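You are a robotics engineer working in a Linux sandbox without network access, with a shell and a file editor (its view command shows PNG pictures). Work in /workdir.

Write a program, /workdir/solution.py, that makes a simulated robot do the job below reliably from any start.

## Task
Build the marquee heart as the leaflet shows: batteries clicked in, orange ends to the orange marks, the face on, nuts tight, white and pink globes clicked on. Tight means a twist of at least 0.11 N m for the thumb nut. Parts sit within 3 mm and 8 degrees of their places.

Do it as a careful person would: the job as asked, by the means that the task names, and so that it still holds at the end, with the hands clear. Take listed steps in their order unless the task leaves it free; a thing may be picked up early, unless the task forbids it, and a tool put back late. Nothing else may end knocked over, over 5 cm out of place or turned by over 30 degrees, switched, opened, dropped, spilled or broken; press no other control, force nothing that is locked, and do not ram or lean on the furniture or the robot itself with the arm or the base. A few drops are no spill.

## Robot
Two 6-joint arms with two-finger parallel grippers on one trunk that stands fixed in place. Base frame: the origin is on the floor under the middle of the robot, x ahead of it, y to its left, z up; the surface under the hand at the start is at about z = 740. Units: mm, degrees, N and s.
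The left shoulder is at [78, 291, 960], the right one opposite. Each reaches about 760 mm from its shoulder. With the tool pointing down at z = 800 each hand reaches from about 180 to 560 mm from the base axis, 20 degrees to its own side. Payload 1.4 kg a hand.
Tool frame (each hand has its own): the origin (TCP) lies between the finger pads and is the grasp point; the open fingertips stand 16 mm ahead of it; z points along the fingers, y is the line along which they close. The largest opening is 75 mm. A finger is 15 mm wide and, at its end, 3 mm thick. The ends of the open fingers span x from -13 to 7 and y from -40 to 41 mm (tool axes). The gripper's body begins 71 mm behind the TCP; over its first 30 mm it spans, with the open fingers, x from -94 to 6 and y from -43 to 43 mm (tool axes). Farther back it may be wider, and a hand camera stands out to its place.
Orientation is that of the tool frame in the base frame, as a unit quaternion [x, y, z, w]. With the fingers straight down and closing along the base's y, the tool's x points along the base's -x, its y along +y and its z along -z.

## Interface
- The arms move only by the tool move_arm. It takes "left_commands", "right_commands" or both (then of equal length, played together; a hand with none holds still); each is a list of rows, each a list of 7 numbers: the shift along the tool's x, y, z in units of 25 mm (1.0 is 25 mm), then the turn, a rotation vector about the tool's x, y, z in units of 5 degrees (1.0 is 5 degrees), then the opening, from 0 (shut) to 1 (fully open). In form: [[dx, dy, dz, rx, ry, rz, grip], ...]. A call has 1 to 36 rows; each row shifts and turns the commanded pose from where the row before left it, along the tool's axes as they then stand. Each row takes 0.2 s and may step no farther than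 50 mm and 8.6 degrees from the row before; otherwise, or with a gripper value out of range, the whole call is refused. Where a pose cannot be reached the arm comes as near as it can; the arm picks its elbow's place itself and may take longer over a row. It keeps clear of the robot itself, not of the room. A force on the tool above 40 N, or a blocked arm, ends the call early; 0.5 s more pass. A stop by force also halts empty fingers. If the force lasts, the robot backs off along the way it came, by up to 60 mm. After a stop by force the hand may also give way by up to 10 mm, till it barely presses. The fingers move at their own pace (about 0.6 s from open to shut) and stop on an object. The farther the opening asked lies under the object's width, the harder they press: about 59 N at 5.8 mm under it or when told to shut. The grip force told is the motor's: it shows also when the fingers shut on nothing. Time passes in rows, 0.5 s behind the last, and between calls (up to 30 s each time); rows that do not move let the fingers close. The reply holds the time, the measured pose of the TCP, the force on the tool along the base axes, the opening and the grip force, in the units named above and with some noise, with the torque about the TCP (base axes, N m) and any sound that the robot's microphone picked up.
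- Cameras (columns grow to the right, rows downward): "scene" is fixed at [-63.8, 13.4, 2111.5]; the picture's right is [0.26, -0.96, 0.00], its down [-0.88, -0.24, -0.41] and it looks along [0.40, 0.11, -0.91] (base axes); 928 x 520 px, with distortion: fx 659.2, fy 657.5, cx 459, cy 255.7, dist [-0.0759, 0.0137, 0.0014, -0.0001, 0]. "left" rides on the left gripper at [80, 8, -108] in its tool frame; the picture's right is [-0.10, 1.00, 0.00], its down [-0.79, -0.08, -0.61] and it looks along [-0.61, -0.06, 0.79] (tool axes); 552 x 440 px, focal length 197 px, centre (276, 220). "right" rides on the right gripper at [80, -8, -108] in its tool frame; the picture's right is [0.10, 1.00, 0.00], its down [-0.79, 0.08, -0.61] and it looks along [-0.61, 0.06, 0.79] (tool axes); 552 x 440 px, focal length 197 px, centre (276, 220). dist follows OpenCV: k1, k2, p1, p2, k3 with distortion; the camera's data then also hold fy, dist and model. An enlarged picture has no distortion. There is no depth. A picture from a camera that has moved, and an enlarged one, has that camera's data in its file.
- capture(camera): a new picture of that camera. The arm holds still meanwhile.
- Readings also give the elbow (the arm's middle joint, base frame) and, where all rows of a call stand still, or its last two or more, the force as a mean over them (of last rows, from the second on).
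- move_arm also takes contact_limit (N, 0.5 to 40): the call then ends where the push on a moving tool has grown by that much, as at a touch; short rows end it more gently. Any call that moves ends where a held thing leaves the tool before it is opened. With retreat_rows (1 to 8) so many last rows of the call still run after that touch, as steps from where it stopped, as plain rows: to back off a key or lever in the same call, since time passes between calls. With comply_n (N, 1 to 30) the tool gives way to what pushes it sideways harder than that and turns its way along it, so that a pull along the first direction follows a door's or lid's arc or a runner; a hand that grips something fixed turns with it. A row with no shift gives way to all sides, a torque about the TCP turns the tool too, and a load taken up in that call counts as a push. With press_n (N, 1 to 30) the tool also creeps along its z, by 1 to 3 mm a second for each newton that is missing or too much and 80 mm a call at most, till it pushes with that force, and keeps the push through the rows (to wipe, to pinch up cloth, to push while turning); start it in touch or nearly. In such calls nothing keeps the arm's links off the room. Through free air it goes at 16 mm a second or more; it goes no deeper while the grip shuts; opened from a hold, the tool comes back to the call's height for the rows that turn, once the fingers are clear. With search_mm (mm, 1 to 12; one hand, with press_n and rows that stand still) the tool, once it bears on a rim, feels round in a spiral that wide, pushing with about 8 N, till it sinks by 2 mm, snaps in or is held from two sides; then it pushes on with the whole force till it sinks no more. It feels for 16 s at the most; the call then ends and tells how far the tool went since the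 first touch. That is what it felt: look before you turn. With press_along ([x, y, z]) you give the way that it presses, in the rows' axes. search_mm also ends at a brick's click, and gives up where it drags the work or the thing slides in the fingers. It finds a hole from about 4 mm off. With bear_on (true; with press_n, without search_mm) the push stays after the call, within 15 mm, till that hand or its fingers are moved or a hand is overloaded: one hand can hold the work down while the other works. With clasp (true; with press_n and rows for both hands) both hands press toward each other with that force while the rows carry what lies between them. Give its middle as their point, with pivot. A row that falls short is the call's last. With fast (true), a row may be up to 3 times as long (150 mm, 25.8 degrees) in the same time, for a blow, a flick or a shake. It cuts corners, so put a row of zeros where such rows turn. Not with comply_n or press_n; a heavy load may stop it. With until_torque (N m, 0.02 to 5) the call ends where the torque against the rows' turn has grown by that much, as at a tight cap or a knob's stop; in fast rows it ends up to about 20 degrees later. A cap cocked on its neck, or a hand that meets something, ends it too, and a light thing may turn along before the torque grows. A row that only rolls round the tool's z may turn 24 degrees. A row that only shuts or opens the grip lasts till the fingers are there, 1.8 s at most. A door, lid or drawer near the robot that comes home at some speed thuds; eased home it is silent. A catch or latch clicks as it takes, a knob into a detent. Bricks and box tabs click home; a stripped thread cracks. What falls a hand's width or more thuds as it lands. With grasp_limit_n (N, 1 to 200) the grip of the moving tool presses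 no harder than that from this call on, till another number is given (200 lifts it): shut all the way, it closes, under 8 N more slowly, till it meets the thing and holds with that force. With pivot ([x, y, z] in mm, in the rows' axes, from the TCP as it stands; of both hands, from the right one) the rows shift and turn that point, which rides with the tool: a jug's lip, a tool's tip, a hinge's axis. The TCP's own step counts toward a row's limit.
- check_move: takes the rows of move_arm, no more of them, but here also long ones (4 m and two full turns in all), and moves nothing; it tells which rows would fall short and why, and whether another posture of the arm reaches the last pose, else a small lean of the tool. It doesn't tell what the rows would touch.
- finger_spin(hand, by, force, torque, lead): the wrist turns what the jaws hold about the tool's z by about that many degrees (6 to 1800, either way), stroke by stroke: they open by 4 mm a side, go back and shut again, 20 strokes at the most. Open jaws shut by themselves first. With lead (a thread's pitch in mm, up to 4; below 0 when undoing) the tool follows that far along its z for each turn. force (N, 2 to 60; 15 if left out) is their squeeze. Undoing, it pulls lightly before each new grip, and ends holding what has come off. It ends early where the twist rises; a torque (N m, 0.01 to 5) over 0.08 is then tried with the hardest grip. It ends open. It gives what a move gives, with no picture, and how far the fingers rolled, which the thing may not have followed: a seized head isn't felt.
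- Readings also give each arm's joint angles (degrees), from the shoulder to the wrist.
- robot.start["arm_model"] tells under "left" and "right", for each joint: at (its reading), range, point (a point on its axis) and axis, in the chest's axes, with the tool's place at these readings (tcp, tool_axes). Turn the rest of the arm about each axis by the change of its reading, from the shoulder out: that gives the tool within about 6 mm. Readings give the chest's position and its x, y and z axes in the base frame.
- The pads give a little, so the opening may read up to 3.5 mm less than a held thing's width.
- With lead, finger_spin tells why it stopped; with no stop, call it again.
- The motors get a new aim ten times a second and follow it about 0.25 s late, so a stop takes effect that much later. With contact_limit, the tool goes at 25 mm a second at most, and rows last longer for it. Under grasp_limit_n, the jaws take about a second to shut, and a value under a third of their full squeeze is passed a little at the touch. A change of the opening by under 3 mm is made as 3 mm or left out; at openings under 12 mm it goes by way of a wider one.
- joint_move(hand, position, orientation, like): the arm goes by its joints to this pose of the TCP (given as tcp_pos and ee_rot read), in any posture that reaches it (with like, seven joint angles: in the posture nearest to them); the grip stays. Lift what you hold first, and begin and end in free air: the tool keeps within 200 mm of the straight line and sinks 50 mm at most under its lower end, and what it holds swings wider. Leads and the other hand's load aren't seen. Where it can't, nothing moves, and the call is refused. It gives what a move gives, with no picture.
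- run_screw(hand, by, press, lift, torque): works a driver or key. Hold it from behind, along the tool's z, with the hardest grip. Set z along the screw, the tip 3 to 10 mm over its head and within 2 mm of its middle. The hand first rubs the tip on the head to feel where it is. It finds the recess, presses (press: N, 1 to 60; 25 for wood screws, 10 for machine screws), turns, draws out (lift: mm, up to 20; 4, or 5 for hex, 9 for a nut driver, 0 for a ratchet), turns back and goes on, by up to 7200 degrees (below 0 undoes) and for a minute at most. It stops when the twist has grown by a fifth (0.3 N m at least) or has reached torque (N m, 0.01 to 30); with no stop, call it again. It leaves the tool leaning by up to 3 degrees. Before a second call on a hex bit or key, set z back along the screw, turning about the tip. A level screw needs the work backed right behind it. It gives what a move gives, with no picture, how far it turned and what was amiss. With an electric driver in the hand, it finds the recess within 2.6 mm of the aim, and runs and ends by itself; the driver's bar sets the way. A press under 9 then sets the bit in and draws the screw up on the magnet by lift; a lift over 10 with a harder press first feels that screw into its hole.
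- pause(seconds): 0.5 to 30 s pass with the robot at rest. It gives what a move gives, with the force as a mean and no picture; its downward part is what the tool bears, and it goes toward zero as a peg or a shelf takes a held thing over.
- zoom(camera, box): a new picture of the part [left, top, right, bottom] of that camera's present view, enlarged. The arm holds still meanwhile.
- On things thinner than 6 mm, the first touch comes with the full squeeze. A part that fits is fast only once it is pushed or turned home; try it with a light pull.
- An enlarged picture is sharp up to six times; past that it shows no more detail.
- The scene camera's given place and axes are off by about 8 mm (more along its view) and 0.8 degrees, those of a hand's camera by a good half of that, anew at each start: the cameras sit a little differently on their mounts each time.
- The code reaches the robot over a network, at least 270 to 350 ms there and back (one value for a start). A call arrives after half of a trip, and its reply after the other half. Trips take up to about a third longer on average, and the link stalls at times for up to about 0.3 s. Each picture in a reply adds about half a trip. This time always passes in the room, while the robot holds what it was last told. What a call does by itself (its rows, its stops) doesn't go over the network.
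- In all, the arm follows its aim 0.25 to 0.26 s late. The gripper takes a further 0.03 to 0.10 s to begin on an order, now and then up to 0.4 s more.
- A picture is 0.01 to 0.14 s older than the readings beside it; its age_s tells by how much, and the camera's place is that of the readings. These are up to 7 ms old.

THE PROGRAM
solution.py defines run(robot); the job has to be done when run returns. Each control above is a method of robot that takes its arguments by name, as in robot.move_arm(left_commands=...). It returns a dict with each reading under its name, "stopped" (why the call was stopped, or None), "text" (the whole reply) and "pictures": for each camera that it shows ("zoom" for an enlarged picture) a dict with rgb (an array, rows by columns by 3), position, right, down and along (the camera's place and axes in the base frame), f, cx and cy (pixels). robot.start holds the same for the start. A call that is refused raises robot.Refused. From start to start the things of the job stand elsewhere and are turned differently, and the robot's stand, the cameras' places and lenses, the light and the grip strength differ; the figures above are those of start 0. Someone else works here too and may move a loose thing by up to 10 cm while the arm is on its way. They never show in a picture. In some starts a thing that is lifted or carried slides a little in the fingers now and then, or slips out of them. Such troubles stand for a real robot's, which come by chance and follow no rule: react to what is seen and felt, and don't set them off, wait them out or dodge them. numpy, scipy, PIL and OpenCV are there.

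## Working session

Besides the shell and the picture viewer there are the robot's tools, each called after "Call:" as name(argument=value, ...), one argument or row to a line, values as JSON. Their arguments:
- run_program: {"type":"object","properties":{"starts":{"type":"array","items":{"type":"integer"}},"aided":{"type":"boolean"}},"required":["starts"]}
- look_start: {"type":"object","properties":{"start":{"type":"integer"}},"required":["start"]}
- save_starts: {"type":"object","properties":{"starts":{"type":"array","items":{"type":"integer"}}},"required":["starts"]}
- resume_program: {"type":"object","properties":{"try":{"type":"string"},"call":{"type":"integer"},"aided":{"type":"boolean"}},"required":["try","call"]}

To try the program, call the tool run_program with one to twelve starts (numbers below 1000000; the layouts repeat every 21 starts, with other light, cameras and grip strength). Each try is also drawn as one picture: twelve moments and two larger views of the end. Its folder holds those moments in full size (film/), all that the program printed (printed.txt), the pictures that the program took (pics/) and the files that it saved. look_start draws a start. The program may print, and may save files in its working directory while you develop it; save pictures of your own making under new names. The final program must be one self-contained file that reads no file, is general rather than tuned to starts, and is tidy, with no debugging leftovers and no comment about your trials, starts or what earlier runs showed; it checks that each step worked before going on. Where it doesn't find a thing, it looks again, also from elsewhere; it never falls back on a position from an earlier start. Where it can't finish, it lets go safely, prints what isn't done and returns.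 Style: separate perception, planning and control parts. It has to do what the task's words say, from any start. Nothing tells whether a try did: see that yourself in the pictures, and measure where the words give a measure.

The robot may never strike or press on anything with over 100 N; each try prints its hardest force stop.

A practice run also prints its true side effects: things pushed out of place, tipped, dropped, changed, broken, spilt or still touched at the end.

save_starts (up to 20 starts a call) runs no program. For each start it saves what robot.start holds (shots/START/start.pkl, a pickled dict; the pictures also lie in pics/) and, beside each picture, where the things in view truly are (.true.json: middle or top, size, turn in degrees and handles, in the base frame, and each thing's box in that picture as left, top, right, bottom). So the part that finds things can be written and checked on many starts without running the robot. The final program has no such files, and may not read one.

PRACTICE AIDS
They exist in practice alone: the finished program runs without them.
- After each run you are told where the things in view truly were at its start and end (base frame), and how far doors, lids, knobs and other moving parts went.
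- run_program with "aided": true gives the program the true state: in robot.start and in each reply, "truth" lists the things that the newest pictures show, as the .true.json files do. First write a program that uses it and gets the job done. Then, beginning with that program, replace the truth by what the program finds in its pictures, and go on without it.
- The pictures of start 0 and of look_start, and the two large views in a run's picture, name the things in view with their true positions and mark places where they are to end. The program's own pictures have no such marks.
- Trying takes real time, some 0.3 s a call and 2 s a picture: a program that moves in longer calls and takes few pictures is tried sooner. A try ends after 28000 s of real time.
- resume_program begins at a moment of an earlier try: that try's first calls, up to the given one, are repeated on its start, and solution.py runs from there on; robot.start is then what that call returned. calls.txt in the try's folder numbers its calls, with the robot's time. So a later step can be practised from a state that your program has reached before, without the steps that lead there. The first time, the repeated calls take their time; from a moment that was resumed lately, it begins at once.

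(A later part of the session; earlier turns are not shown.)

View /tmp/m.png

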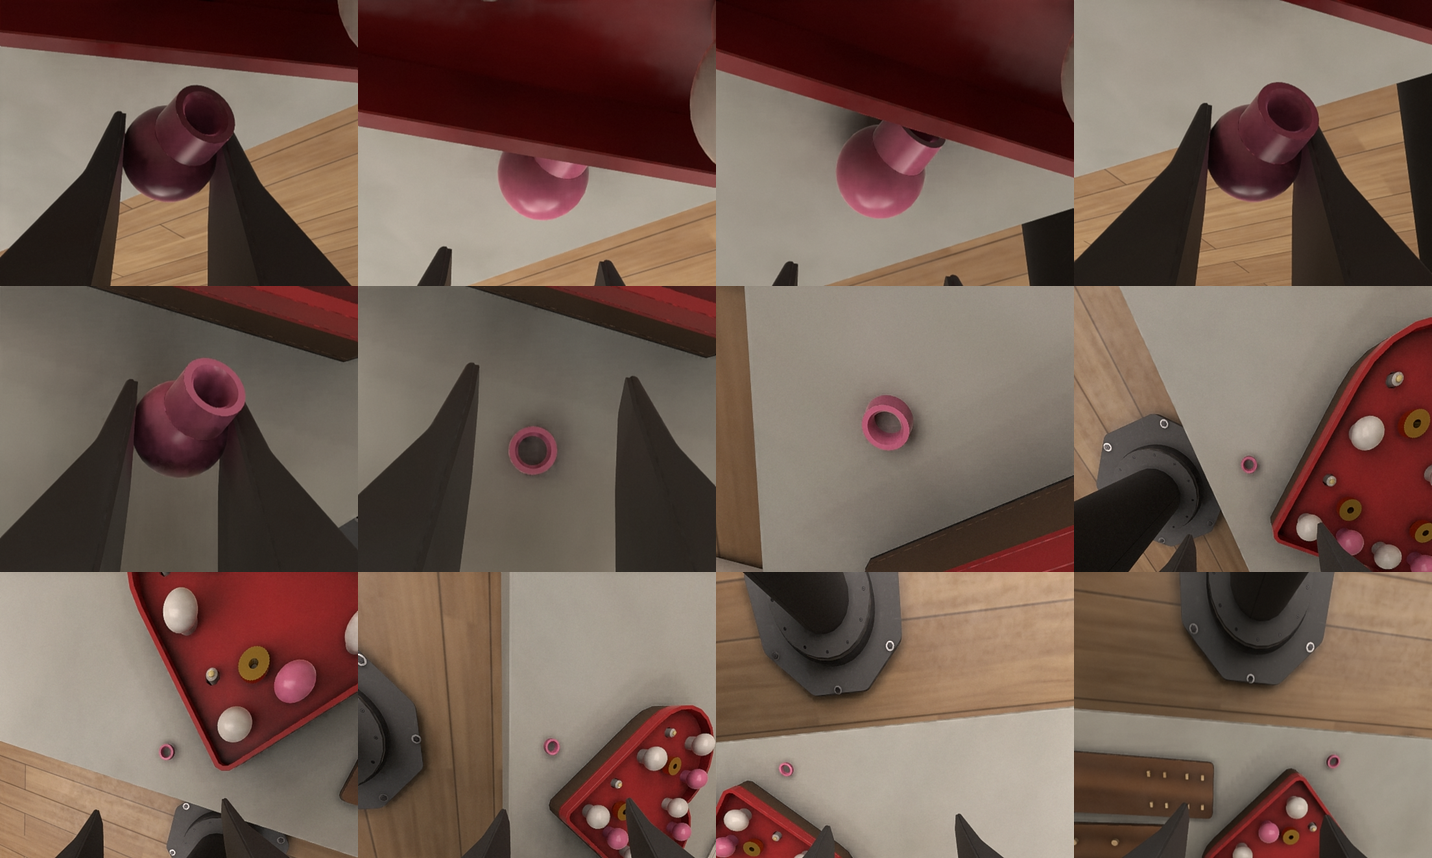

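```bash
cd /workdir; wc -l src/*; sed -n 1,420p src/20_perception*
```

```text
   345 src/10_geometry.py
   710 src/20_perception.py
   440 src/30_planning.py
   143 src/40_control.py
   600 src/50_job.py
  2238 total
# ======================================================================================
# Perception
# ======================================================================================

PICTURE = np.array([552, 440])

# Weights of red, green and blue in which a thing is brighter than what lies round it.
REDNESS, WARMTH, LIGHT = np.array([1.0, -1.0, 0.0]), np.array([1.0, 0.0, -1.0]), np.array([0.2, 0.4, 0.4])
PINKNESS, BRASS = np.array([0.5, -1.4, 0.9]), np.array([0.1, 1.1, -1.2])
WHITE_ON_RED, WHITE_ON_WOOD, PINK_ON_RED = np.array([(-0.5, 1.0, 0.0), (-0.7, 0.0, 1.0), (-0.3, 0.0, 1.0)])


def grey_of(rgb, tint, tolerance):
    """The colour that the grey table has in a picture, given a rough idea of it."""
    colours = np.asarray(rgb, float)[::6, ::6].reshape(-1, 3)
    evened = colours / tint
    grey = colours[(evened.min(1) > 0.52) & (np.ptp(evened, axis=1) < tolerance * evened.max(1))]
    return np.median(grey, 0) if len(grey) > 300 else 0.92 * tint


def tint_of(rgb):
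    """The table's colour as a camera sees it, by its exposure and colour cast, from a wide picture."""
    return grey_of(rgb, np.full(3, np.percentile(np.min(rgb, 2), 80)), 0.4)


class View:
    """A hand camera's picture, with the state of the arm that took it."""

    def __init__(self, picture, tint, model, q, slack, opening):
        self.model, self.q, self.slack, self.opening = model, q, slack, opening
        self.f, self.centre = picture["f"], np.array([picture["cx"], picture["cy"]]) - 0.5
        self.rgb = np.asarray(picture["rgb"], np.uint8)
        self.grey = grey_of(self.rgb, tint, 0.15)
        self.smooth = cv2.GaussianBlur(self.rgb, (0, 0), 0.8)
        self.place()

    def place(self):
        """Works out where the picture was taken and what the hand hides, by the arm's model as it stands."""
        self.tool = self.model.true_pose(self.q, self.slack)
        self.camera = self.tool @ self.model.mount
        self.eye = pos(self.camera)
        self.open = cv2.rectangle(np.ones(PICTURE[::-1], np.uint8), (0, 0), PICTURE - 1, 0, 5)
        self.hide(carry(self.tool, part) for part in hand_solids(self.opening))

    def bring_in_line(self, point, eye, other):
        """Shifts the camera so that its line of sight to a point meets that from an eye to another point."""
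        across = unit(np.cross(point - self.eye, other - eye))
        self.camera = shifted(self.tool @ self.model.mount, across * (across @ (other - point)))
        self.eye = pos(self.camera)

    def hide(self, solids):
        for hull in map(self.hull, solids):
            cv2.polylines(cv2.fillConvexPoly(self.open, hull, 0), [hull], True, 0, 3 + round(self.f / 70))

    def depth(self, points):
        return np.maximum((points - self.eye) @ axis_of(self.camera), 1)

    def project(self, points):
        seen = (points - self.eye) @ rot(self.camera)
        return seen[..., :2] / np.maximum(seen[..., 2:], 1) * self.f + self.centre

    def rays(self, pixels):
        return at_height((pixels - self.centre) / self.f, 1) @ rot(self.camera).T

    def on_level(self, pixels, z):
        rays = self.rays(pixels)
        return self.eye + rays * ((z - self.eye[2]) / np.minimum(rays[..., 2], -1e-3))[..., None]

    def colours(self, pixels):
        """The colours at a grid of pixels, with the table's grey as 1."""
        rgb = cv2.remap(self.smooth, pixels.astype(np.float32), None, cv2.INTER_LINEAR,
                        borderMode=cv2.BORDER_REPLICATE)
        return rgb / self.grey.astype(np.float32)

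    def hull(self, corners):
        return cv2.convexHull(np.round(np.clip(self.project(corners), -2e4, 2e4)).astype(np.int32))

    def shows(self, points):
        """Which of these points are in the picture and not behind the hand."""
        return lookup(self.open, self.project(points)) > 0

    def cover(self, solids):
        """For each pixel, the depth of the nearest of these solids; 0 on the hand and the border."""
        depths = self.open * np.int16(9999)
        for depth, i in sorted(((self.depth(solid.mean(0)), i) for i, solid in enumerate(solids)), reverse=True):
            cv2.fillConvexPoly(depths, self.hull(solids[i]), int(depth))
        return depths * self.open


def lookup(image, pixels):
    pixels = np.round(np.clip(pixels, 0, PICTURE - 1)).astype(int)
    return image[pixels[..., 1], pixels[..., 0]]


@dataclass
class Shape:
    """What a thing looks like: convex solids and upright walls, each with its colour weights."""
    solids: list  # (corners, weights or None if its outline isn't used)
    walls: list = field(default_factory=list)  # (points, normals, z if seen, z if turned away, weights)
    slabs: list = field(default_factory=list)  # solids that hide nothing
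    rings: list = field(default_factory=list)  # circles on the end faces: (radius, z, weights)
    bands: list = field(default_factory=list)  # circles round its side: (radius, z, weights of what lies above)
    any_contrast: bool = False  # whether other changes of colour count as edges, too
    mirrors: bool = False  # whether its side, seen nearly along the axis, looks like what lies behind it

    def edges(self, view, pose, others):
        """Points on the outlines in view, with their normals in the picture and their colour weights."""
        solids = [carry(pose, corners) for corners, _ in self.solids]
        parts, eye = [], carry(inverse(pose), view.eye)
        for corners, (_, weights) in zip(solids, self.solids):
            if weights is not None and not (self.mirrors and abs(unit(eye)[2]) > np.cos(17 * DEG)):
                parts.append((*silhouette(view, corners), weights, -14))
        for radius, z, weights in self.rings:
            if unit(eye - z * Z)[2] * np.sign(z) > 0.3:
                parts.append((*silhouette(view, carry(pose, lathe((radius, z), count=40))), weights, 14))
        for radius, z, weights in self.bands:
            points = carry(pose, lathe((radius, z), count=60)[circle(60) @ unit(eye[:2]) > 0.5])
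            downhill = view.project(points) - view.project(points + axis_of(pose))
            parts.append((points, downhill[:, ::-1] * (-1, 1), weights, 24))
        for points, normals, z_seen, z_away, weights in self.walls:
            points = at_height(points, np.where(np.sum((eye[:2] - points) * normals, 1) > 0, z_seen, z_away))
            ahead = points + at_height(normals[:, ::-1] * (1, -1), 0)
            points, ahead = carry(pose, points), carry(pose, ahead)
            parts.append((points, view.project(ahead) - view.project(points), weights, 14))
        counts = [len(part[0]) for part in parts]
        points, tangents = (np.concatenate([part[i] for part in parts]) for i in (0, 1))
        weights, nearer = (np.repeat([part[i] for part in parts], counts, 0) for i in (2, 3))
        normals = unit(tangents[:, ::-1] * (1, -1))
        cover = view.cover([*solids, *others])
        clear = lookup(cover, view.project(points) + 3 * normals) > np.maximum(view.depth(points) - nearer, 0)
        return points[clear], normals[clear], weights[clear]


def silhouette(view, corners):
    """Points round a convex solid's outline, with its tangents in the picture."""
    pixels = np.clip(view.project(corners), -2e4, 2e4)
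    order = cv2.convexHull(pixels.astype(np.float32), returnPoints=False)[:, 0]
    order = np.r_[order, order[0]]
    sides = np.diff(pixels[order], axis=0)
    gone = np.r_[0, np.cumsum(length(sides))]
    marks = np.linspace(0, gone[-1], int(np.clip(gone[-1] / 4, 6, 100)), endpoint=False)
    points = np.stack([np.interp(marks, gone, corners[order, i]) for i in range(3)], 1)
    return points, sides[np.clip(np.searchsorted(gone, marks) - 1, 0, None)]


def find_edges(view, points, normals, weights, reach, any_contrast):
    """How many pixels out along each normal the picture's edge lies, and its contrast."""
    steps = np.maximum(reach * view.f / view.depth(points), 3.0) / 14
    offsets = steps[:, None] * np.arange(-18, 19)
    colours = view.colours(view.project(points)[:, None] + offsets[..., None] * normals[:, None])
    gap = int(np.clip(round(1.2 / np.median(steps)), 1, 3))
    change = ndimage.gaussian_filter1d(np.roll(colours, gap, 1) - np.roll(colours, -gap, 1), gap / 3, axis=1)
    fall = np.sum(change * weights[:, None], -1)
    if any_contrast:
        fall = np.maximum(fall, 0.4 * length(change))
    best = 5 + np.argmax((fall * np.exp(-(np.arange(-18, 19) / 18) ** 2))[:, 5:-5], 1)
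    before, peak, after = (fall[np.arange(len(best)), best + i] for i in (-1, 0, 1))
    fine = np.clip((after - before) / np.maximum(2 * (2 * peak - before - after), 1e-6), -1, 1)
    return (best - 18 + fine) * steps, peak


@dataclass
class Sighting:
    """A pose fitted to pictures, of which view is the last."""
    view: View
    camera: np.ndarray  # where the camera was taken to be
    pose: np.ndarray
    weight: np.ndarray  # inverse covariance of a twist of the pose, from the pictures alone
    count: int  # edge points that should show
    share: float  # of those, how many do

    @property
    def merit(self):
        return self.count * (self.share - 0.5)


def edge_misses(view, shape, pose, others, reach):
    """For each point of the outline: its offset, the trust in it, pixels per mm, and its slopes."""
    points, normals, weights = shape.edges(view, pose, others)
    if len(points) < 3:
        return np.zeros((0, 10))
    offsets, contrast = find_edges(view, points, normals, weights, reach, shape.any_contrast)
    scale = view.f / view.depth(points)
    lean = np.sum(normals * (view.project(points) - view.centre), 1) / view.f
    push = np.c_[normals, -lean] @ rot(view.camera).T * scale[:, None]
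    trust = np.clip((contrast - 0.015) / 0.04, 0, 1)
    return np.c_[offsets, trust, scale, push, np.cross(points - pos(pose), push), np.ones(len(push))]


def fit(views, shape, guess, spread, others=(), reaches=(4, 2, 1)):
    """Fits a shape's edges to pictures. spread is how far off the guess may be, as a twist.

    Edges are sought within each of the reaches (mm) in turn. A seventh unknown takes up blur.
    """
    prior = np.diag(1 / np.r_[spread, 0.25] ** 2)
    pose = guess
    for reach in reaches:
        misses = np.concatenate([edge_misses(view, shape, pose, others, reach) for view in views])
        if len(misses) < 8:
            return Sighting(views[-1], views[-1].camera, guess, np.zeros((6, 6)), len(misses), 0.0)
        (offsets, trust, scale), slopes, step = misses[:, :3].T, misses[:, 3:], np.zeros(7)
        for tolerance in np.geomspace(reach, reach / 4, 5):
            tolerance = np.maximum(tolerance * scale, 1.0)
            belief = trust / (1 + ((offsets - slopes @ step) / tolerance) ** 2) ** 2 / tolerance ** 2
            weight = slopes.T @ (belief[:, None] * slopes)
            pull = prior @ np.r_[twist_between(pose, guess), 0]
            step = np.linalg.solve(weight + prior, slopes.T @ (belief * offsets) + pull)
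        pose = nudged(pose, step[:6])
    share = np.mean(trust * (np.abs(offsets - slopes @ step) < np.maximum(0.45 * scale, 1.2)))
    weight = weight[:6, :6] - np.outer(weight[:6, 6], weight[6, :6]) / (weight[6, 6] + prior[6, 6])
    return Sighting(views[-1], views[-1].camera, pose, weight, len(misses), share)


def inset(corners, by):
    """A polygon with its sides moved inward."""
    sides = unit(np.roll(corners, -1, 0) - corners)[:, ::-1] * (1, -1)
    before = np.roll(sides, 1, 0)
    return corners - by * (sides + before) / (1 + np.sum(sides * before, 1))[:, None]


def rim_solids(wall, low, high):
    ring = np.stack([OUTLINE, inset(OUTLINE, wall)], 1)
    pieces = np.concatenate([ring, np.roll(ring, -1, 0)], 1)
    return [(prism(piece, low, high), None) for piece in pieces]


def hole_walls(centres, radius, z_seen, z_away, weights):
    return [(centre + radius * circle(16), -circle(16), z_seen, z_away, weights) for centre in centres]


def make_shapes():
    outer, outward = along_polygon(OUTLINE, 4)
    inner, inward = along_polygon(inset(OUTLINE, BOX_WALL)[::-1], 4)
    cone = ((POST_RADIUS, POST_SHOULDER), (POST_TIP_RADIUS, POST_TOP))
    posts = [(lathe((POST_RADIUS, BOX_FLOOR), *cone, centre=post), WHITE_ON_WOOD) for post in POSTS]
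    post_tops = [(lathe(*cone, centre=post), WHITE_ON_RED) for post in POSTS]
    post_tops += rim_solids(FACE_WALL, BOX_HEIGHT, BOX_HEIGHT + FACE_HEIGHT)
    leds = [lathe((LED_RADIUS, POST_TOP), (LED_RADIUS, LED_TOP), centre=post) for post in POSTS]
    studs = [lathe((STUD_RADIUS, DECK), (STUD_RADIUS, STUD_TOP), centre=stud) for stud in STUDS]
    spacers = [lathe((6, BOX_FLOOR), (6, BOX_HEIGHT), centre=stud) for stud in STUDS]
    holders = [block((side * HOLDER_GAP, side * HOLDER_END), (y - 10.5, y + 10.5), (BOX_FLOOR, HOLDER_TOP))
               for _, y in HOLDERS for side in (-1, 1)]
    beds = [block((-HOLDER_END, HOLDER_END), (y - 10.5, y + 10.5), (BOX_FLOOR, HOLDER_FLOOR)) for _, y in HOLDERS]
    halves = [OUTLINE[side * OUTLINE[:, 0] >= 0] for side in (-1, 1)]
    ball = lathe(*(BALL * circle(40)[np.arange(-10, 11)]), count=40)
    neck = lathe((NECK_RADIUS, -NECK_END), (NECK_RADIUS, -9))
    return {
        "box": Shape(rim_solids(BOX_WALL, 0, BOX_HEIGHT) + posts
                     + [(solid, None) for solid in leds + studs + spacers + holders],
                     [(outer, outward, BOX_HEIGHT, BOX_HEIGHT, WARMTH + 0.15 * LIGHT),
                      (inner, inward, BOX_HEIGHT, BOX_HEIGHT, 0.5 * WARMTH + 0.5 * LIGHT)],
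                     beds + [prism(half, 0, BOX_FLOOR) for half in halves]),
        "face": Shape(rim_solids(FACE_WALL, 0, FACE_HEIGHT),
                      [(outer, outward, 0, FACE_HEIGHT, REDNESS)]
                      + hole_walls(POSTS, POST_HOLE, 0, FACE_PLATE, REDNESS)
                      + hole_walls(STUDS, STUD_HOLE, 0, FACE_PLATE, REDNESS),
                      [prism(half, 0, FACE_PLATE) for half in halves]),
        "heart": Shape(post_tops, [(outer, outward, BOX_HEIGHT, BOX_HEIGHT + FACE_HEIGHT, REDNESS)]),
        "post tops": Shape(post_tops),
        "white globe": Shape([(ball, LIGHT), (neck, LIGHT)], any_contrast=True),
        "pink globe": Shape([(ball, PINKNESS), (neck, PINKNESS)], any_contrast=True),
        "nut": Shape([(lathe((NUT_RADIUS, -NUT_HALF), (NUT_RADIUS, NUT_HALF), count=40), BRASS),
                      (lathe((HUB_RADIUS, -HUB_END), (HUB_RADIUS, -NUT_HALF)), BRASS)],
                     rings=[(NUT_RADIUS, NUT_HALF, BRASS), (NUT_BORE, NUT_HALF, -BRASS), (NUT_RADIUS, -NUT_HALF, BRASS),
                            (HUB_RADIUS, -HUB_END, BRASS), (NUT_BORE + COUNTERSINK, -HUB_END, -BRASS),
                            (NUT_BORE, COUNTERSINK - HUB_END, -BRASS)], any_contrast=True, mirrors=True),
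        "battery": Shape([(lathe((CELL_RADIUS, -CELL_HALF), (CELL_RADIUS, CELL_BAND)), -WARMTH),
                          (lathe((CELL_RADIUS, CELL_BAND), (CELL_RADIUS, CELL_HALF)), REDNESS)],
                         bands=[(CELL_RADIUS, CELL_BAND, WARMTH)], any_contrast=True),
    }


SHAPES = make_shapes()


def spread_of(across, up, tilt, yaw):
    """How far off a pose may be, from mm and degrees."""
    return np.array([across, across, up, tilt * DEG, tilt * DEG, yaw * DEG])


def from_above(view, points):
    """The picture's colours at a grid of points, and which of the points are in view."""
    return view.colours(view.project(points)), view.shows(points)


def find_heart(view, kind, centre, radius):
    """The best match of the box, the face or the two together, within a radius of a point."""
    cell = 3.0
    ticks = np.arange(-radius - 150, radius + 150, cell)
    grid = np.stack(np.meshgrid(ticks, ticks), -1) + centre[:2]
    colours, seen = from_above(view, at_height(grid, TABLE + {"face": 10, "box": 16, "heart": 34}[kind]))
    red, green, blue = np.moveaxis(colours, -1, 0)
    alike = (blue < 0.8 * red) & (green > 0.72 * red) if kind == "box" else green + blue < 0.95 * red
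    evidence = (seen * (2.0 * alike - 1)).astype(np.float32)
    matches = []
    for yaw in np.arange(0, 360, 8) * DEG:
        inside = np.zeros((101, 101), np.float32)
        cv2.fillPoly(inside, [np.round(OUTLINE @ about(Z, yaw)[:2, :2].T / cell + 50).astype(np.int32)], 1)
        template = 3 * inside - 2 * cv2.dilate(inside, np.ones((9, 9)))
        _, score, _, corner = cv2.minMaxLoc(cv2.matchTemplate(evidence, template, cv2.TM_CCORR))
        matches.append((score, yaw, tuple(grid[corner[1] + 50, corner[0] + 50])))
    sightings = [fit([view], SHAPES[kind], frame(about(Z, yaw), at_height(place, TABLE)),
                     spread_of(20, 20, 4, 10), reaches=(16, 12, 8, 5, 3, 2, 1))
                 for _, yaw, place in sorted(matches)[-5:]]
    return max(sightings, key=lambda sighting: sighting.merit)


def locate_heart(views, kind):
    """The pose of the box, the face or the two together, from the picture that shows it best (or None)."""
    sightings = [find_heart(view, kind, view.on_level(PICTURE * (0.5, 0.35), TABLE), 200) for view in views]
    best = max(sightings, key=lambda sighting: sighting.merit)
    return best.pose if best.merit > 30 else None


def flat_on_table(pose):
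    return frame(about(Z, yaw_of(pose)), at_height(pos(pose), TABLE))


def calibrate(models, landmarks):
    """Fits the arms' errors to lists of sightings, each list of one thing that lay flat on the table.

    Returns the poses of those things.
    """
    size = len(ArmModel.SPREAD)
    floor = np.diag(spread_of(0.3, 0.3, 0.1, 0.1) ** 2)
    groups = []
    for model in models:
        seen = [(i, s) for i, sightings in enumerate(landmarks) for s in sightings if s.view.model is model]
        columns = [(i, s.view.q, s.view.slack, s.camera, s.pose,
                    np.linalg.inv(np.linalg.cholesky(np.linalg.inv(s.weight) + floor))) for i, s in seen]
        groups.append([np.array(column) for column in zip(*columns)])

    def adopt(values):
        for i, model in enumerate(models):
            model.errors = values[i * size:(i + 1) * size] * model.SPREAD
        places = values[len(models) * size:].reshape(-1, 3)
        return frame(about(Z, places[:, 2] * DEG), at_height(places, TABLE))

    def misses(values):
        poses = adopt(values)
        parts = [values[:len(models) * size]]
        for model, (index, q, slack, camera, pose, scale) in zip(models, groups):
            expected = camera @ inverse(model.true_pose(q, slack) @ model.mount) @ poses[index]
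            miss = (scale @ twist_between(pose, expected)[..., None])[..., 0]
            parts.append((miss / (1 + (length(miss)[:, None] / 5) ** 2) ** 0.25).ravel())
        return np.concatenate(parts)

    first = [model.errors / model.SPREAD for model in models]
    first += [np.r_[pos(seen[-1].pose)[:2], yaw_of(seen[-1].pose) / DEG] for seen in landmarks]
    return adopt(least_squares(misses, np.concatenate(first), max_nfev=25, ftol=1e-4).x)


@dataclass(eq=False)
class Thing:
    kind: str
    pose: np.ndarray
    quality: float = 0.0  # how well it was seen
    views: dict = field(default_factory=dict)  # close looks at it as it now lies, with where each showed it
    seat: np.ndarray = None  # its pose in the frame of the box, once it is built in
    tries: int = 0  # how often it has been chosen
    rests: tuple = ()  # the poses in which it was lately put down
    misses: tuple = ()  # the tool poses in which the fingers didn't get round it

    @property
    def centre(self):
        return pos(self.pose)

    @property
    def axis(self):
        return axis_of(self.pose)

    @property
    def solids(self):
        return [carry(self.pose, corners) for corners, _ in SHAPES[self.kind].solids]

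    @property
    def bulk(self):
        return self.solids + [carry(self.pose, corners) for corners in SHAPES[self.kind].slabs]


def looks_like(kind, colours):
    """Which colours are those of this kind of thing (of a battery: its blue part)."""
    red, green, blue = np.moveaxis(colours, -1, 0)
    if kind == "white globe":
        bluish = (blue > 1.12 * red) & (red < 0.95)  # brighter than that, the red may be blown out
        return (green > 0.7) & (red < 1.22 * green) & (blue > 0.8 * green) & ~bluish
    if kind == "pink globe":
        return (red > 1.25 * green) & (blue > 1.1 * green) & (blue > 0.5 * red) & (red > 0.45)
    if kind == "nut":
        return (green - blue > 0.33 * red) & (green > 0.6 * red) & (red > 0.2)
    if kind == "orange":
        return (green < 0.66 * red) & (green > 0.42 * red) & (blue < 0.62 * green) & (red > 0.6)
    return (blue > 1.4 * red) & (blue > 0.3)


def roundness(view, light, grid, cell):
    """For each point of a grid, how much of a ball's outline shows round it."""
    slope = np.stack(np.gradient(light)[::-1], -1)
    slope = (slope / np.maximum(length(slope), 0.03)[..., None]).astype(np.float32)
    lean = (grid - view.eye)[..., :2] / (view.eye - grid)[..., 2:]
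    cells = np.stack(np.indices(light.shape)[::-1], -1)
    total = 0
    for way in circle(20):
        stretched = way + lean * (lean @ way / (1 + np.hypot(1, length(lean))))[..., None]
        there = cv2.remap(slope, (cells + stretched * BALL / cell).astype(np.float32), None, cv2.INTER_NEAREST)
        total = total + (there @ way) ** 4 / 20
    return cv2.GaussianBlur(total, (0, 0), 0.7) - 0.1


def spots(view, kind, centre, radius):
    """Points near centre where the picture has a patch of that kind's colour and size."""
    cell = 1.5
    ticks = np.arange(-radius - 24, radius + 24, cell)
    grid = at_height(np.stack(np.meshgrid(ticks, ticks), -1) + centre[:2], centre[2])
    colours, seen = from_above(view, grid)
    score = cv2.GaussianBlur(np.float32(looks_like(kind, colours) & seen), (0, 0), 6 / cell)
    if kind == "white globe":
        score = (score > 0.75) * roundness(view, colours @ LIGHT, grid, cell)
    peaks = (score == ndimage.maximum_filter(score, 13)) & (score > 0.33) & (length(grid - centre) < radius)
    labels, count = ndimage.label(ndimage.binary_dilation(peaks, iterations=2))
```

```bash
cd /workdir; sed -n 421,900p src/20_perception*
```

```text
    return [grid[labels == i].mean(0) for i in range(1, count + 1)]


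def likely_poses(view, kind, spot):
    """The ways in which a thing that shows at this spot may be lying."""
    around = at_height(circle(12), 0)
    if kind == "nut":
        return [frame_along(axis, spot + shift * axis) for axis in (Z, -Z, *around) for shift in (0, 3.5)]
    if kind == "battery":
        orange = looks_like("orange", view.colours(view.project(
            spot + np.arange(12, 42, 2)[:, None, None] * at_height(circle(72), 0))))
        axis = at_height(circle(72), 0)[np.argmax(ndimage.uniform_filter1d(orange.mean(0), 5, mode="wrap"))]
        return [frame_along(axis, spot + shift * axis) for shift in (0, 4, 8, 12, 16)]
    axes = [Z, *(around + 0.15 * Z), *(around[::2] - 0.7 * Z), *(around[1::2] + Z)]
    return [frame_along(axis, spot) for axis in axes]


def has_colour(view, thing):
    """Whether the picture has a thing's colour in its middle, which may be in the shade."""
    middle = thing.centre - (thing.kind == "battery") * 8 * thing.axis
    ring = view.project(middle) + circle(16) * 5.5 * view.f / view.depth(middle)
    return looks_like(thing.kind, 1.17 * view.colours(ring[None])).mean() > 0.45


def fit_leaning(views, shape, spot, others):
    """The best fit of a part that leans on something at a spot."""
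    axes = np.r_[at_height(circle(8), 1), at_height(circle(8), -1)]
    return max((fit(views, shape, frame_along(axis, spot), spread_of(4, 5, 15, 20), others, (4, 2, 2, 1))
                for axis in axes), key=lambda sighting: sighting.merit)


def fit_held(view, kind, hold, slack):
    """How a thing sits in the fingers: within slack (mm) of a given hold, unless it has clearly slid or turned."""
    shape = SHAPES[kind]
    seen = fit([view], shape, view.tool @ hold, slack * spread_of(1, 1, 1.5, 1.5), reaches=(slack + 1, 1.5, 1))
    to_beat = seen.share
    for tilts in ((0,), (-36, -18, 18, 36)):
        if to_beat > 0.85:
            break
        slides = [np.r_[0.82 * shift, -hold[1, 3], 0.57 * shift, 0, tilt * DEG, 0]
                  for shift, tilt in product(np.arange(-7.5, 8, 2.5), tilts)]
        slid = max((fit([view], shape, view.tool @ nudged(hold, slide), spread_of(1.5, 1.5, 6, 6), reaches=(2, 1.5, 1))
                    for slide in slides), key=lambda sighting: sighting.merit)
        seen = slid if slid.share > max(to_beat + 0.14, 0.6) else seen
        to_beat = max(to_beat, slid.share)
    return seen


def marked_end(views, box, holder):
    """The direction along the box's x in which a battery holder has its orange mark."""
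    ends = [carry(box, at_height(holder + np.c_[np.full(9, side * (HOLDER_END - 2)), -6:6:9j], HOLDER_TOP))
            for side in (-1, 1)]
    looks = [from_above(view, np.array(ends)) for view in views]
    redness = sum((colours @ REDNESS).sum(1) for colours, seen in looks if seen.all())
    return X if redness[1] > redness[0] else -X


def sharpness(view, points):
    """How well a picture shows these points: from near, from above and enlarged."""
    sight = view.eye - points
    return view.shows(points) * 60 * view.f ** 0.3 * sight[..., 2] ** 2 / length(sight) ** 3


def mosaic(views, height):
    """The colours of the map's cells at a height over the table, each from the pictures that show it best."""
    grid = at_height(GRID[::2, ::2] + 0.5, TABLE + height)
    total, weights = 0, 1e-30
    for view in views:
        weight = sharpness(view, grid)[..., None] ** 10
        total, weights = total + weight * view.colours(view.project(grid)), weights + weight
    return cv2.resize(np.float32(total / weights), GRID_SHAPE[::-1])


def patches(mask, width, area):
    """The outlines of a mask's patches that are at least so wide and so large."""
    solid = cv2.morphologyEx(np.uint8(mask), cv2.MORPH_OPEN, np.ones((width, width)))
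    outlines = cv2.findContours(solid, cv2.RETR_EXTERNAL, cv2.CHAIN_APPROX_SIMPLE)[0]
    return [outline for outline in outlines if cv2.contourArea(outline) >= area]


def filled(outline):
    return cv2.fillPoly(np.zeros(GRID_SHAPE, np.uint8), [np.int32(np.round(outline))], 1) > 0


def rectangle_round(outline):
    return filled(cv2.boxPoints(cv2.minAreaRect(outline)))


def distance_from(mask):
    return cv2.distanceTransform(np.uint8(~mask), cv2.DIST_L2, 5)


def footprint(heart):
    return filled((carry(heart.pose, at_height(OUTLINE, 0))[:, :2] - GRID_ORIGIN)[:, ::-1])


class Scene:
    """What is known of the table and of the things on it."""

    def __init__(self):
        x, y = np.moveaxis(GRID, -1, 0)
        self.walls = np.uint8(np.where(y < -590, WALL, body_height(x, y)))
        self.ground = np.maximum(self.walls, np.uint8(np.clip(2 * (x - 600), 40, WALL)))
        self.level = np.zeros(GRID_SHAPE, np.uint8)  # the height of what things lie on
        self.open_table = np.ones(GRID_SHAPE, bool)
        self.front = 0  # x of the table's edge
        self.box = self.face = None
        self.parts = []

    @property
    def things(self):
        return [thing for thing in (self.box, self.face, *self.parts) if thing]

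    @property
    def box_looks(self):
        return "box" if self.face.seat is None else "heart"

    def loose(self, kind):
        return [thing for thing in self.things if thing.kind == kind and thing.seat is None]

    def move_box(self, pose):
        """Notes where the box now stands, with all that is built into it."""
        propped_up = angle_between(axis_of(pose), Z) > 1.2 * DEG and pose[2, 3] > TABLE + 1.5
        self.box.pose = pose if propped_up else flat_on_table(pose)
        for thing in self.things:
            if thing.seat is not None:
                thing.pose = self.box.pose @ thing.seat

    def solids_near(self, point, radius, but=()):
        return [solid for thing in self.things if thing not in but
                for solid in thing.solids if length(solid[0] - point) < radius]

    def fit_heart(self, view, kind, guess, tilt, held):
        """The box, the face or the two together with their globes, near a guess that is so many degrees off level."""
        globes = [part for part in self.parts if "globe" in part.kind and part.seat is not None]
        balls = [(Thing(globe.kind, globe.seat).solids[0], WHITE_ON_RED if "white" in globe.kind else PINK_ON_RED)
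                 for globe in globes]
        whole, fine = (replace(SHAPES[name], solids=SHAPES[name].solids + balls) for name in (kind, "post tops"))
        others = self.solids_near(pos(guess), 150, but=[self.box, self.face, held, *globes])
        seen = fit([view], whole, guess, spread_of(5, 1.5, tilt, 3), others, (9, 6, 4, 2, 1))
        if kind == "heart" and seen.share > 0.5:
            seen.pose = fit([view], fine, seen.pose, spread_of(1, 0.2, 0.1, 0.4), others, (2, 1)).pose
        return seen

    def map_table(self, views):
        """Finds the table's edge, the boards with their pegs, and the leaflet and the cartons behind."""
        colours = mosaic(views, BOARD_HEIGHT + 2)
        red, green, blue = np.moveaxis(colours, -1, 0)
        x, y = np.moveaxis(GRID, -1, 0)
        grey = (np.abs(red - blue) < 0.16 * green) & (green > 0.65)
        self.front = GRID_ORIGIN[0] + np.argmax(grey.mean(1) > 0.55)
        table = x >= self.front
        spare = table & (distance_from(footprint(self.box) | footprint(self.face)) > 14)

        tall = (x > 880) | ((x > 720) & (y > 470))
        pictures = patches(spare & (x > 580) & (green < 0.8 * red) & (blue > 0.9 * green), 9, 2500)
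        if pictures:
            tall |= distance_from(rectangle_round(np.concatenate(pictures))) < 30
        boards = np.zeros(GRID_SHAPE, bool)
        brown = (blue < np.where(green < 0.78, 0.88, 0.75) * red) & (blue < green)
        brown |= distance_from(looks_like("battery", colours)) < 6
        for outline in patches(spare & ~tall & brown, 27, 3000):
            patch = filled(outline)
            if x[patch].min() > 650:
                tall |= patch
            else:
                rectangle = rectangle_round(outline)
                boards |= rectangle if patch.sum() > 0.7 * rectangle.sum() else patch
        wood = np.median(green[boards]) if boards.any() else 1
        pegs = boards & (green > 1.45 * wood) & (blue < 0.85 * green) & (blue > 0.55 * green)

        self.level = np.uint8(BOARD_HEIGHT * boards)
        heights = self.level + PEG_HEIGHT * pegs + 2.2 * np.cumsum(tall, 0)
        self.ground = np.maximum(self.walls, np.uint8(heights.clip(max=WALL)))
        self.open_table = table & (self.ground < 30) & (x < 830)

    def support(self, point):
        """The z of what a thing at this point lies on."""
        for heart, height in ((self.face, FACE_PLATE), (self.box, BOX_FLOOR)):
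            if cv2.pointPolygonTest(np.float32(OUTLINE), carry(inverse(heart.pose), point)[:2].tolist(), False) > 0:
                return heart.centre[2] + height
        return TABLE + on_map(self.level, point)

    def lift_of(self, thing):
        return min(solid[:, 2].min() for solid in thing.solids) - self.support(thing.centre)

    def may_roll_off(self, thing):
        """Whether a thing is a globe on the rim of a board, from where it would roll as far as the table's edge."""
        raised = np.concatenate(thing.solids)[:, 2].min() > TABLE + BOARD_HEIGHT / 2
        on_rim = raised and on_map(distance_from(self.level == 0), thing.centre) < 14
        return "globe" in thing.kind and on_rim and thing.centre[0] < self.front + 115

    def likelihood(self, thing, expected):
        """Up to 1, by how well a thing could rest in its pose, and whether that is the expected one."""
        toppling = "globe" in thing.kind and 8 * DEG < angle_between(thing.axis, Z) < 48 * DEG
        surprising = expected and angle_between(thing.axis, expected.axis) > 15 * DEG
        resting = np.interp(abs(self.lift_of(thing)), (3, 7), (1, 0.75))
        return resting * (0.3 if toppling else 1) * (0.9 if surprising else 1)

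    def identify(self, views, kind, spot, expected=None):
        """The thing of that kind at a spot, if the pictures bear it out."""
        shape, others = SHAPES[kind], self.solids_near(spot, 70, but=[expected])
        if "globe" in kind:
            ball = Shape(shape.solids[:1], any_contrast=shape.any_contrast)
            ball = fit(views, ball, frame(position=spot), spread_of(5, 6, 1, 1), others, (5, 3, 2))
            if ball.share < 0.35:
                return None
            spot = pos(ball.pose)

        def refined(guesses, reaches):
            tilts = [15 if "globe" in kind and guess[2, 2] < 0.99 else 0.7 for guess in guesses]
            tries = [fit(views, shape, guess, spread_of(4, 5, tilt, 20), others, reaches)
                     for guess, tilt in zip(guesses, tilts)]
            return sorted(tries, key=lambda seen: seen.merit * self.likelihood(Thing(kind, seen.pose), expected))

        guesses = [seen.pose for seen in refined(likely_poses(views[-1], kind, spot), (4, 2))[-4:]]
        if expected:
            guesses += [frame(rot(expected.pose), spot + shift) for shift in (ORIGIN, *at_height(3 * circle(6), 0))]
        best = refined(guesses, (2, 1))[-1]
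        if kind == "nut" and best.share < 0.8:
            leaning = fit_leaning(views, shape, pos(best.pose), others)
            best = leaning if leaning.share > max(best.share + 0.12, 0.7) else best
        thing = Thing(kind, best.pose, best.share)
        unmistakable = kind == "nut" and best.share > 0.85  # brass takes on the colour of what it mirrors
        if best.share < 0.5 or best.count < 15 or not (unmistakable or has_colour(views[-1], thing)):
            return None
        sight = views[-1].eye - thing.centre
        thing.pose = shifted(thing.pose, sight / sight[2] * max(-1.5 - self.lift_of(thing), 0))
        return thing

    def recheck(self, view, thing):
        """Revises a part's pose by a close picture. Returns whether it is still about where it was."""
        near = sorted(spots(view, thing.kind, thing.centre, 24), key=lambda spot: length(spot - thing.centre))
        for spot in near + [thing.centre]:
            seen = self.identify([view], thing.kind, spot, thing)
            unmoved = seen and length(seen.centre - thing.centre) < 7
            if unmoved or seen and not self.is_known(view, thing.kind, seen.centre, but=thing):
                earlier = [old for old, there in thing.views.items() if in_line(old, seen.centre, there, 6)
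                           and angle_between(there - old.eye, seen.centre - view.eye) > 12 * DEG]
                if earlier:
                    old = max(earlier, key=lambda old: length(old.eye - view.eye))
                    old.bring_in_line(thing.views[old], view.eye, seen.centre)
                    seen = self.identify([old, view], thing.kind, seen.centre, thing) or seen
                thing.pose = fit([view], SHAPES[thing.kind], seen.pose, spread_of(2, 0.3, 0.3, 1), reaches=(2, 1)).pose
                thing.quality, thing.views[view] = seen.quality, thing.centre
                return True
        return False

    def is_known(self, view, kind, point, also=(), but=None):
        return any(in_line(view, point, thing.centre) for thing in (*self.parts, *also)
                   if thing.kind == kind and thing is not but)

    def spot_things(self, views, kind, centre=None):
        """Things of a kind that show in the pictures (round a point, if one is given) and aren't known yet."""
        found = []
        for view in views:
            middle = view.on_level(PICTURE * (0.5, 0.35), TABLE) if centre is None else centre
            candidates = spots(view, kind, at_height(middle, TABLE + 14), 230)
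            if self.face.seat is not None:
                candidates += spots(view, kind, self.box.centre + (DECK + 12) * Z, 120)
            for spot in candidates:
                rests = on_map(self.open_table, spot) and 0 < spot[2] - self.support(spot) < 25
                among_posts = kind != "battery" and self.support(spot) == TABLE + BOX_FLOOR
                if not rests or among_posts or self.is_known(view, kind, spot, found):
                    continue
                helpers = sorted((other for other in views if other.shows(spot) and length(other.eye - view.eye) > 60),
                                 key=lambda other: sharpness(other, spot))[-2:]
                thing = self.identify([view], kind, spot)
                if thing and helpers:
                    thing = self.identify([*helpers, view], kind, thing.centre) or thing
                found += [thing] if thing and not self.is_known(view, kind, thing.centre, found) else []
        return found

    def take_stock(self, views, kind, centre=None, tries=0):
        """Adds the parts of a kind that the pictures show; of too many, the doubtful ones are left out.

        Returns whether all are now accounted for."""
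        found = self.spot_things(views, kind, centre)
        for thing in found:
            thing.tries = tries
        ranked = sorted([part for part in self.parts if part.kind == kind] + found,
                        key=lambda part: (part.seat is None, -part.quality))
        kept = [part for i, part in enumerate(ranked) if i < PARTS[kind] or part.quality > 0.72]
        self.parts = [part for part in self.parts if part.kind != kind] + kept
        return sum(part.seat is not None or part.quality > 0.68 for part in kept) >= PARTS[kind]


def in_line(view, a, b, within=17):
    """Whether two points show at nearly the same place."""
    return length(view.project(a) - view.project(b)) * view.depth(a) / view.f < within
```

```bash
cd /workdir; cat dev/log.py; cat dev/load.py; cat tools/build.sh; tools/build.sh dev/log.py; wc -l solution.py
```

```text
import pickle, time, traceback
np.set_printoptions(precision=2,suppress=True,linewidth=200)
LOG=[]; TAG=[None]
def dbg(*a):
    with open('dbg.txt','a') as f: _print(f'[{len(LOG)-1}]',*a,file=f)
class Log:
    def __init__(s,robot): s.r=robot; s.start=robot.start; s.Refused=robot.Refused; s.add('start',{},robot.start)
    def add(s,n,k,r):
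        d=dict(r); d['pictures']={c:{a:b for a,b in p.items() if a!='rgb'} for c,p in (r.get('pictures') or {}).items()}
        LOG.append(dict(name=n,args=k,reply=d,tag=TAG[0],real=time.time()))
        if r.get('stopped'): dbg('STOPPED',r['stopped'])
        for key in r:
            if 'sound' in key or 'heard' in key: dbg('SOUND',r[key])
        if len(LOG)%50==0: s.save()
    def __getattr__(s,n):
        def f(**k):
            r=getattr(s.r,n)(**k); s.add(n,k,r); return r
        return f
    def save(s): pickle.dump(LOG,open('log.pkl','wb'))
_note=Arm.note
def _note2(s,r): s.reply=r; _note(s,r)
Arm.note=_note2
_look=Arm.look
def _look2(s,*a,**k):
    v=_look(s,*a,**k); v.n=len(LOG)-1
    LOG[-1]['view']=dict(hand=s.hand,q=v.q,slack=v.slack,opening=v.opening,errors=s.model.errors.copy()); return v
Arm.look=_look2
_follow=Arm.follow
def _follow2(s,poses,*a,**k):
    r=_follow(s,poses,*a,**k); e=twist_between(np.asarray(poses)[-1],s.pose)
    LOG[-1]['move']=dict(hand=s.hand,miss=e,friction=s.friction.copy(),aim=s.aim,q=s.q,pose=s.pose,goal=np.asarray(poses)[-1]); return r
Arm.follow=_follow2
import io,zlib,base64
class _P(pickle.Pickler):
    def persistent_id(s,o):
        if isinstance(o,type) and globals().get(o.__name__) is o and o.__module__==Log.__module__: return o.__name__
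        if isinstance(o,Log): return '@robot'
        if isinstance(o,dict) and o and isinstance(next(iter(o)),View): return '@list'
def thaw(b,robot=None):
    class U(pickle.Unpickler):
        def persistent_load(s,k): return robot if k=='@robot' else {} if k=='@list' else globals()[k]
    j=U(io.BytesIO(zlib.decompress(b))).load()
    for t in j.scene.things: t.views={}
    return j
_do=Job.do
def _do2(s,step):
    if step.done: return
    f=io.BytesIO(); _P(f).dump(s); open(f'state_{CALL0+len(LOG)-1}.bin','wb').write(zlib.compress(f.getvalue()))
    dbg('=====',step.name,'call',CALL0+len(LOG)-1,'t',s.arm.reply['time']); _do(s,step)
Job.do=_do2
CALL0=0; STATE=None
_print=print
def print(*a): _print(*a); dbg('PRINT',*a)
_run=run
def run(robot):
    robot=Log(robot)
    if STATE:
        Job.__init__=lambda s,r:s.__dict__.update(thaw(base64.b64decode(STATE),r).__dict__); Job.prepare=lambda s:None
    try: globals().get('main',_run)(robot)
    except Exception as e: dbg(traceback.format_exc()); print("CRASH",repr(e))
    finally: robot.save()
def brief(P): return f'{pos(P).round(1)} ax {axis_of(P).round(3)}'
def _wrap(cls,name,after):
    f=getattr(cls,name,None)
    if f is None: return
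    def g(s,*a,**k):
        r=f(s,*a,**k); after(s,r,*a,**k); return r
    setattr(cls,name,g)
def _truth(kind,c):
    T=[t for t in LOG[-1]['reply'].get('truth') or [] if kind in t['name']]
    if T: t=min(T,key=lambda t:length(c-t['centre'])); return f"true {t['centre']} tilt {t['tilt']} yaw {t['yaw']}"
    return ''
_wrap(Workbench,'refresh',lambda s,r,t:dbg('refresh',t.kind,r,brief(t.pose),f'q{t.quality:.2f}',len(t.views),_truth(t.kind,t.centre)))
_wrap(Workbench,'measure_hold',lambda s,r,*a:dbg('hold',brief(s.hold),r and f'q{r.share:.2f} n{r.count}',_truth(s.held.kind,pos(s.arm.pose))))
_wrap(Workbench,'measure',lambda s,r,k,p,*a:dbg('measure',k,(twist_between(p,r.pose)/[1,1,1,DEG,DEG,DEG]).round(2),f'q{r.share:.2f} n{r.count}'))
_wrap(Arm,'set_fingers',lambda s,r,g,**k:dbg('fingers',g,'->',s.opening,s.reply[s.hand+'_grasp_force']))
_wrap(Arm,'push',lambda s,r,P,pt,W,*a,**k:dbg('push',W[-1],'off',(carry(s.pose,pt)-carry(np.reshape(P,(-1,4,4))[-1],pt)).round(1),'F',s.force,'M',s.torque,'w',s.opening))
_wrap(Arm,'settle',lambda s,r,P,pt,*a,**k:dbg('settle',(carry(s.pose,pt)-carry(P,pt)).round(2),(twist_between(P,s.pose)[3:]/DEG).round(2)))

_wrap(Workbench,'plan',lambda s,r,t,*a:r and dbg('plan',t.kind,'LR'[r.arm],'pick',brief(r.pick),'place',brief(r.place),'last' if r.last else f'rest az {r.target[2,2]:.0f}'))
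_wrap(Workbench,'get_ready',lambda s,r:dbg('stock',r,[(t.kind[0],*t.centre.round().astype(int).tolist(),round(float(t.axis[2]),1),round(float(t.quality),2)) for t in s.scene.parts]))
_wrap(Workbench,'search',lambda s,r,k,*a:dbg('SEARCH',k,a,[t.centre.round().tolist() for t in s.scene.loose(k)]))
_wrap(Job,'inspect',lambda s,r,st,*a:dbg('inspect',(r/[1,1,1,DEG,DEG,DEG]).round(1),_truth(st.kind,st.part.centre)))
_wrap(Job,'offset_from',lambda s,r,*a:dbg('offset',r.round(1)))
_init=Failed.__init__
def _init2(s,*a): _init(s,*a); dbg('FAILED',*a,'<',' '.join(f.name for f in traceback.extract_stack()[-2:-12:-1] if f.name!='g'))
Failed.__init__=_init2
import glob as _g
for _f in sorted(_g.glob('/workdir/src/*.py')): exec(compile(open(_f).read(),_f,'exec'))
import pickle, json, time, os, sys
from PIL import Image
np.set_printoptions(precision=2,suppress=True,linewidth=200)
def load_run(run,calibrated=False):
    d='/workdir/runs/'+run; log=pickle.load(open(d+'/log.pkl','rb')); st=log[0]['reply']
    models={h:ArmModel(h,st) for h in ('left','right')}; views=[]
    for n,e in enumerate(log):
        if 'view' in e:
            if calibrated is True or calibrated is False or n in calibrated: views.append(load_view(run,log,n,None if calibrated else models))
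    return log,models,views
def load_view(run,log,n,models=None):
    e=log[n]; w=e['view']; (k,p),=e['reply']['pictures'].items(); p=dict(p)
    files=sorted((f for f in os.listdir(f'/workdir/runs/{run}/pics') if f.endswith('.png')),key=lambda f:int(f.split('_')[0]))
    files=[f for f in files if int(f.split('_')[0])>0]; i=sum(len(x['reply']['pictures']) for x in log[1:n])
    p['rgb']=np.array(Image.open(f'/workdir/runs/{run}/pics/{files[i]}'))
    if models: m=models[w['hand']]
    else: m=ArmModel(w['hand'],log[0]['reply']); m.errors=w['errors']
    v=View(p,tint_of(np.array(Image.open(f'/workdir/runs/{run}/pics/000_{m.hand}.png'))),m,w['q'],w['slack'],w['opening']); v.n=n; v.tag=e['tag']; v.truth=e['reply'].get('truth'); v.run=run; return v
def sheet(images,out,cols=3,scale=1.0):
    h,w=images[0].shape[:2]; images=[np.ascontiguousarray(i if i.ndim==3 else np.dstack([i]*3)).astype(np.uint8) for i in images]
    images=[cv2.resize(i,(int(w*scale),int(h*scale)),interpolation=cv2.INTER_AREA) for i in images]
    images+=[images[0]*0]*(-len(images)%cols)
    Image.fromarray(np.vstack([np.hstack(images[i:i+cols]) for i in range(0,len(images),cols)])).save(out)
RUNS=['011_start%d'%s for s in (0,3,8,17,26,31,35)]
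def draw(v,items,others=()):
    im=np.ascontiguousarray(v.rgb.copy())
    for kind,pose in items:
        p,n,w=SHAPES[kind].edges(v,pose,others)
        for u in v.project(p): cv2.circle(im,tuple(np.round(u*8).astype(int)),8,(0,255,0),-1,cv2.LINE_AA,3)
    return im
def true_heart(log,name):
    t=[t for t in log[0]['reply']['truth'] if name in t['name']][0]
    return frame(about(Z,t['yaw']*DEG),at_height(t['centre'],TABLE))
def calib_run(r):
    log,M,V=load_run(r); S={'box':[],'face':[]}; raw=[]
    for v in V:
        if v.tag in('box','face'):
            s=find_heart(v,v.tag,pos(true_heart(log,v.tag)),120); raw.append(round(s.share,2))
            if s.share>0.5: S[v.tag].append(s)
    P=calibrate(list(M.values()),list(S.values()))
    for v in V: v.place()
    S={k:[fit([v],SHAPES[k],p,spread_of(3,3,1,1)) for v in V if v.tag==k] for k,p in zip(S,P)}
    P=calibrate(list(M.values()),list(S.values()))
    for v in V: v.place()
    return log,M,V,S,P,raw
def cal_run(r):
    log,M,V=load_run(r); E,P=pickle.load(open('/workdir/dev/CAL.pkl','rb'))[r]
    for h in M: M[h].errors=E[h]
    for v in V: v.place()
    return log,M,V,P
CRUNS=[r for r in RUNS if not r.endswith('t8')]
import io,zlib,re
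def thaw(f):
    class U(pickle.Unpickler):
        def persistent_load(s,k): return None if k=='@robot' else {} if k=='@list' else globals()[k]
    return U(io.BytesIO(zlib.decompress(open('/workdir/runs/'+f if f[0]!='/' else f,'rb').read()))).load()
def states(r): return sorted(_g.glob(f'/workdir/runs/{r}/state_*'),key=lambda f:int(f.split('_')[-1][:-4]))
def log_of(r): return pickle.load(open(f'/workdir/runs/{r}/log.pkl','rb'))
def unpack(d):
    m=ArmModel(d['w']['hand'],d['start']); m.errors=d['w']['errors']; w=d['w']
    return View(dict(d['p'],rgb=np.array(Image.open(d['file']))),d['tint'],m,w['q'],w['slack'],w['opening'])
#!/bin/bash
# build.sh [dev files...]  -> solution.py (src only when no argument is given)
cd /workdir
python - "$@" <<'P'
import sys,glob
parts=[open(f).read().strip('\n') for f in sorted(glob.glob('src/*.py'))+sys.argv[1:]]
open('solution.py','w').write('\n\n\n'.join(parts)+'\n')
compile(open('solution.py').read(),'solution.py','exec')
P
2333 solution.py
```

Call:
run_program(
  starts=[1060],
  aided=true,
)

```text
start 1060: the program ran to its end; ended at 2624 s after 1274 calls; force stops 0; side effects: none; picture: runs/036_start1060/film.png
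truly, at the start (base frame, mm): heart back box middle [465.0, -10.0, 758.0], turned -90.0 degrees; red heart face middle [464.0, 318.0, 749.0], turned 100.0 degrees; white globe middle [480.0, 143.0, 752.0], turned -72.0 degrees; pink globe middle [545.0, -298.0, 760.0], turned 160.0 degrees; white globe middle [499.0, -309.0, 760.0], turned -61.0 degrees; pink globe middle [709.0, -281.0, 752.0], turned 141.0 degrees; white globe middle [494.0, -442.0, 752.0], turned -127.0 degrees; pink globe middle [327.0, -134.0, 752.0], turned 169.0 degrees; white globe middle [557.0, -396.0, 752.0], turned 27.0 degrees; pink globe middle [635.0, -178.0, 752.0], turned 82.0 degrees; white globe middle [408.0, -460.0, 752.0], turned 168.0 degrees; pink globe middle [391.0, -363.0, 753.0], turned -120.0 degrees; white globe middle [635.0, -15.0, 752.0], turned 172.0 degrees; pink globe middle [649.0, -339.0, 752.0], turned -48.0 degrees; battery middle [386.0, -131.0, 755.0], turned 0.0 degrees; battery middle [386.0, -175.0, 755.0], turned 0.0 degrees
truly, at the end (base frame, mm): heart back box middle [478.0, -10.0, 758.0], turned -90.0 degrees; red heart face middle [477.0, -10.0, 775.0], turned -90.0 degrees; white globe middle [471.0, -71.0, 786.0], turned 58.0 degrees; pink globe middle [554.0, -47.0, 786.0], turned 124.0 degrees; white globe middle [547.0, 68.0, 786.0], turned 57.0 degrees; pink globe middle [554.0, 27.0, 786.0], turned 109.0 degrees; white globe middle [532.0, -10.0, 786.0], turned 121.0 degrees; pink globe middle [438.0, -41.0, 786.0], turned 165.0 degrees; white globe middle [547.0, -88.0, 786.0], turned 163.0 degrees; pink globe middle [506.0, -99.0, 786.0], turned -179.0 degrees; white globe middle [471.0, 50.0, 786.0], turned 155.0 degrees; pink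 globe middle [506.0, 78.0, 786.0], turned 97.0 degrees; white globe middle [405.0, -11.0, 786.0], turned 108.0 degrees; pink globe middle [438.0, 20.0, 786.0], turned 85.0 degrees; thumb nut middle [447.0, -10.0, 777.0], turned 120.0 degrees; thumb nut middle [513.0, -62.0, 777.0], turned -129.0 degrees
white globe 3: it isn't where it was
The heart is built.
```

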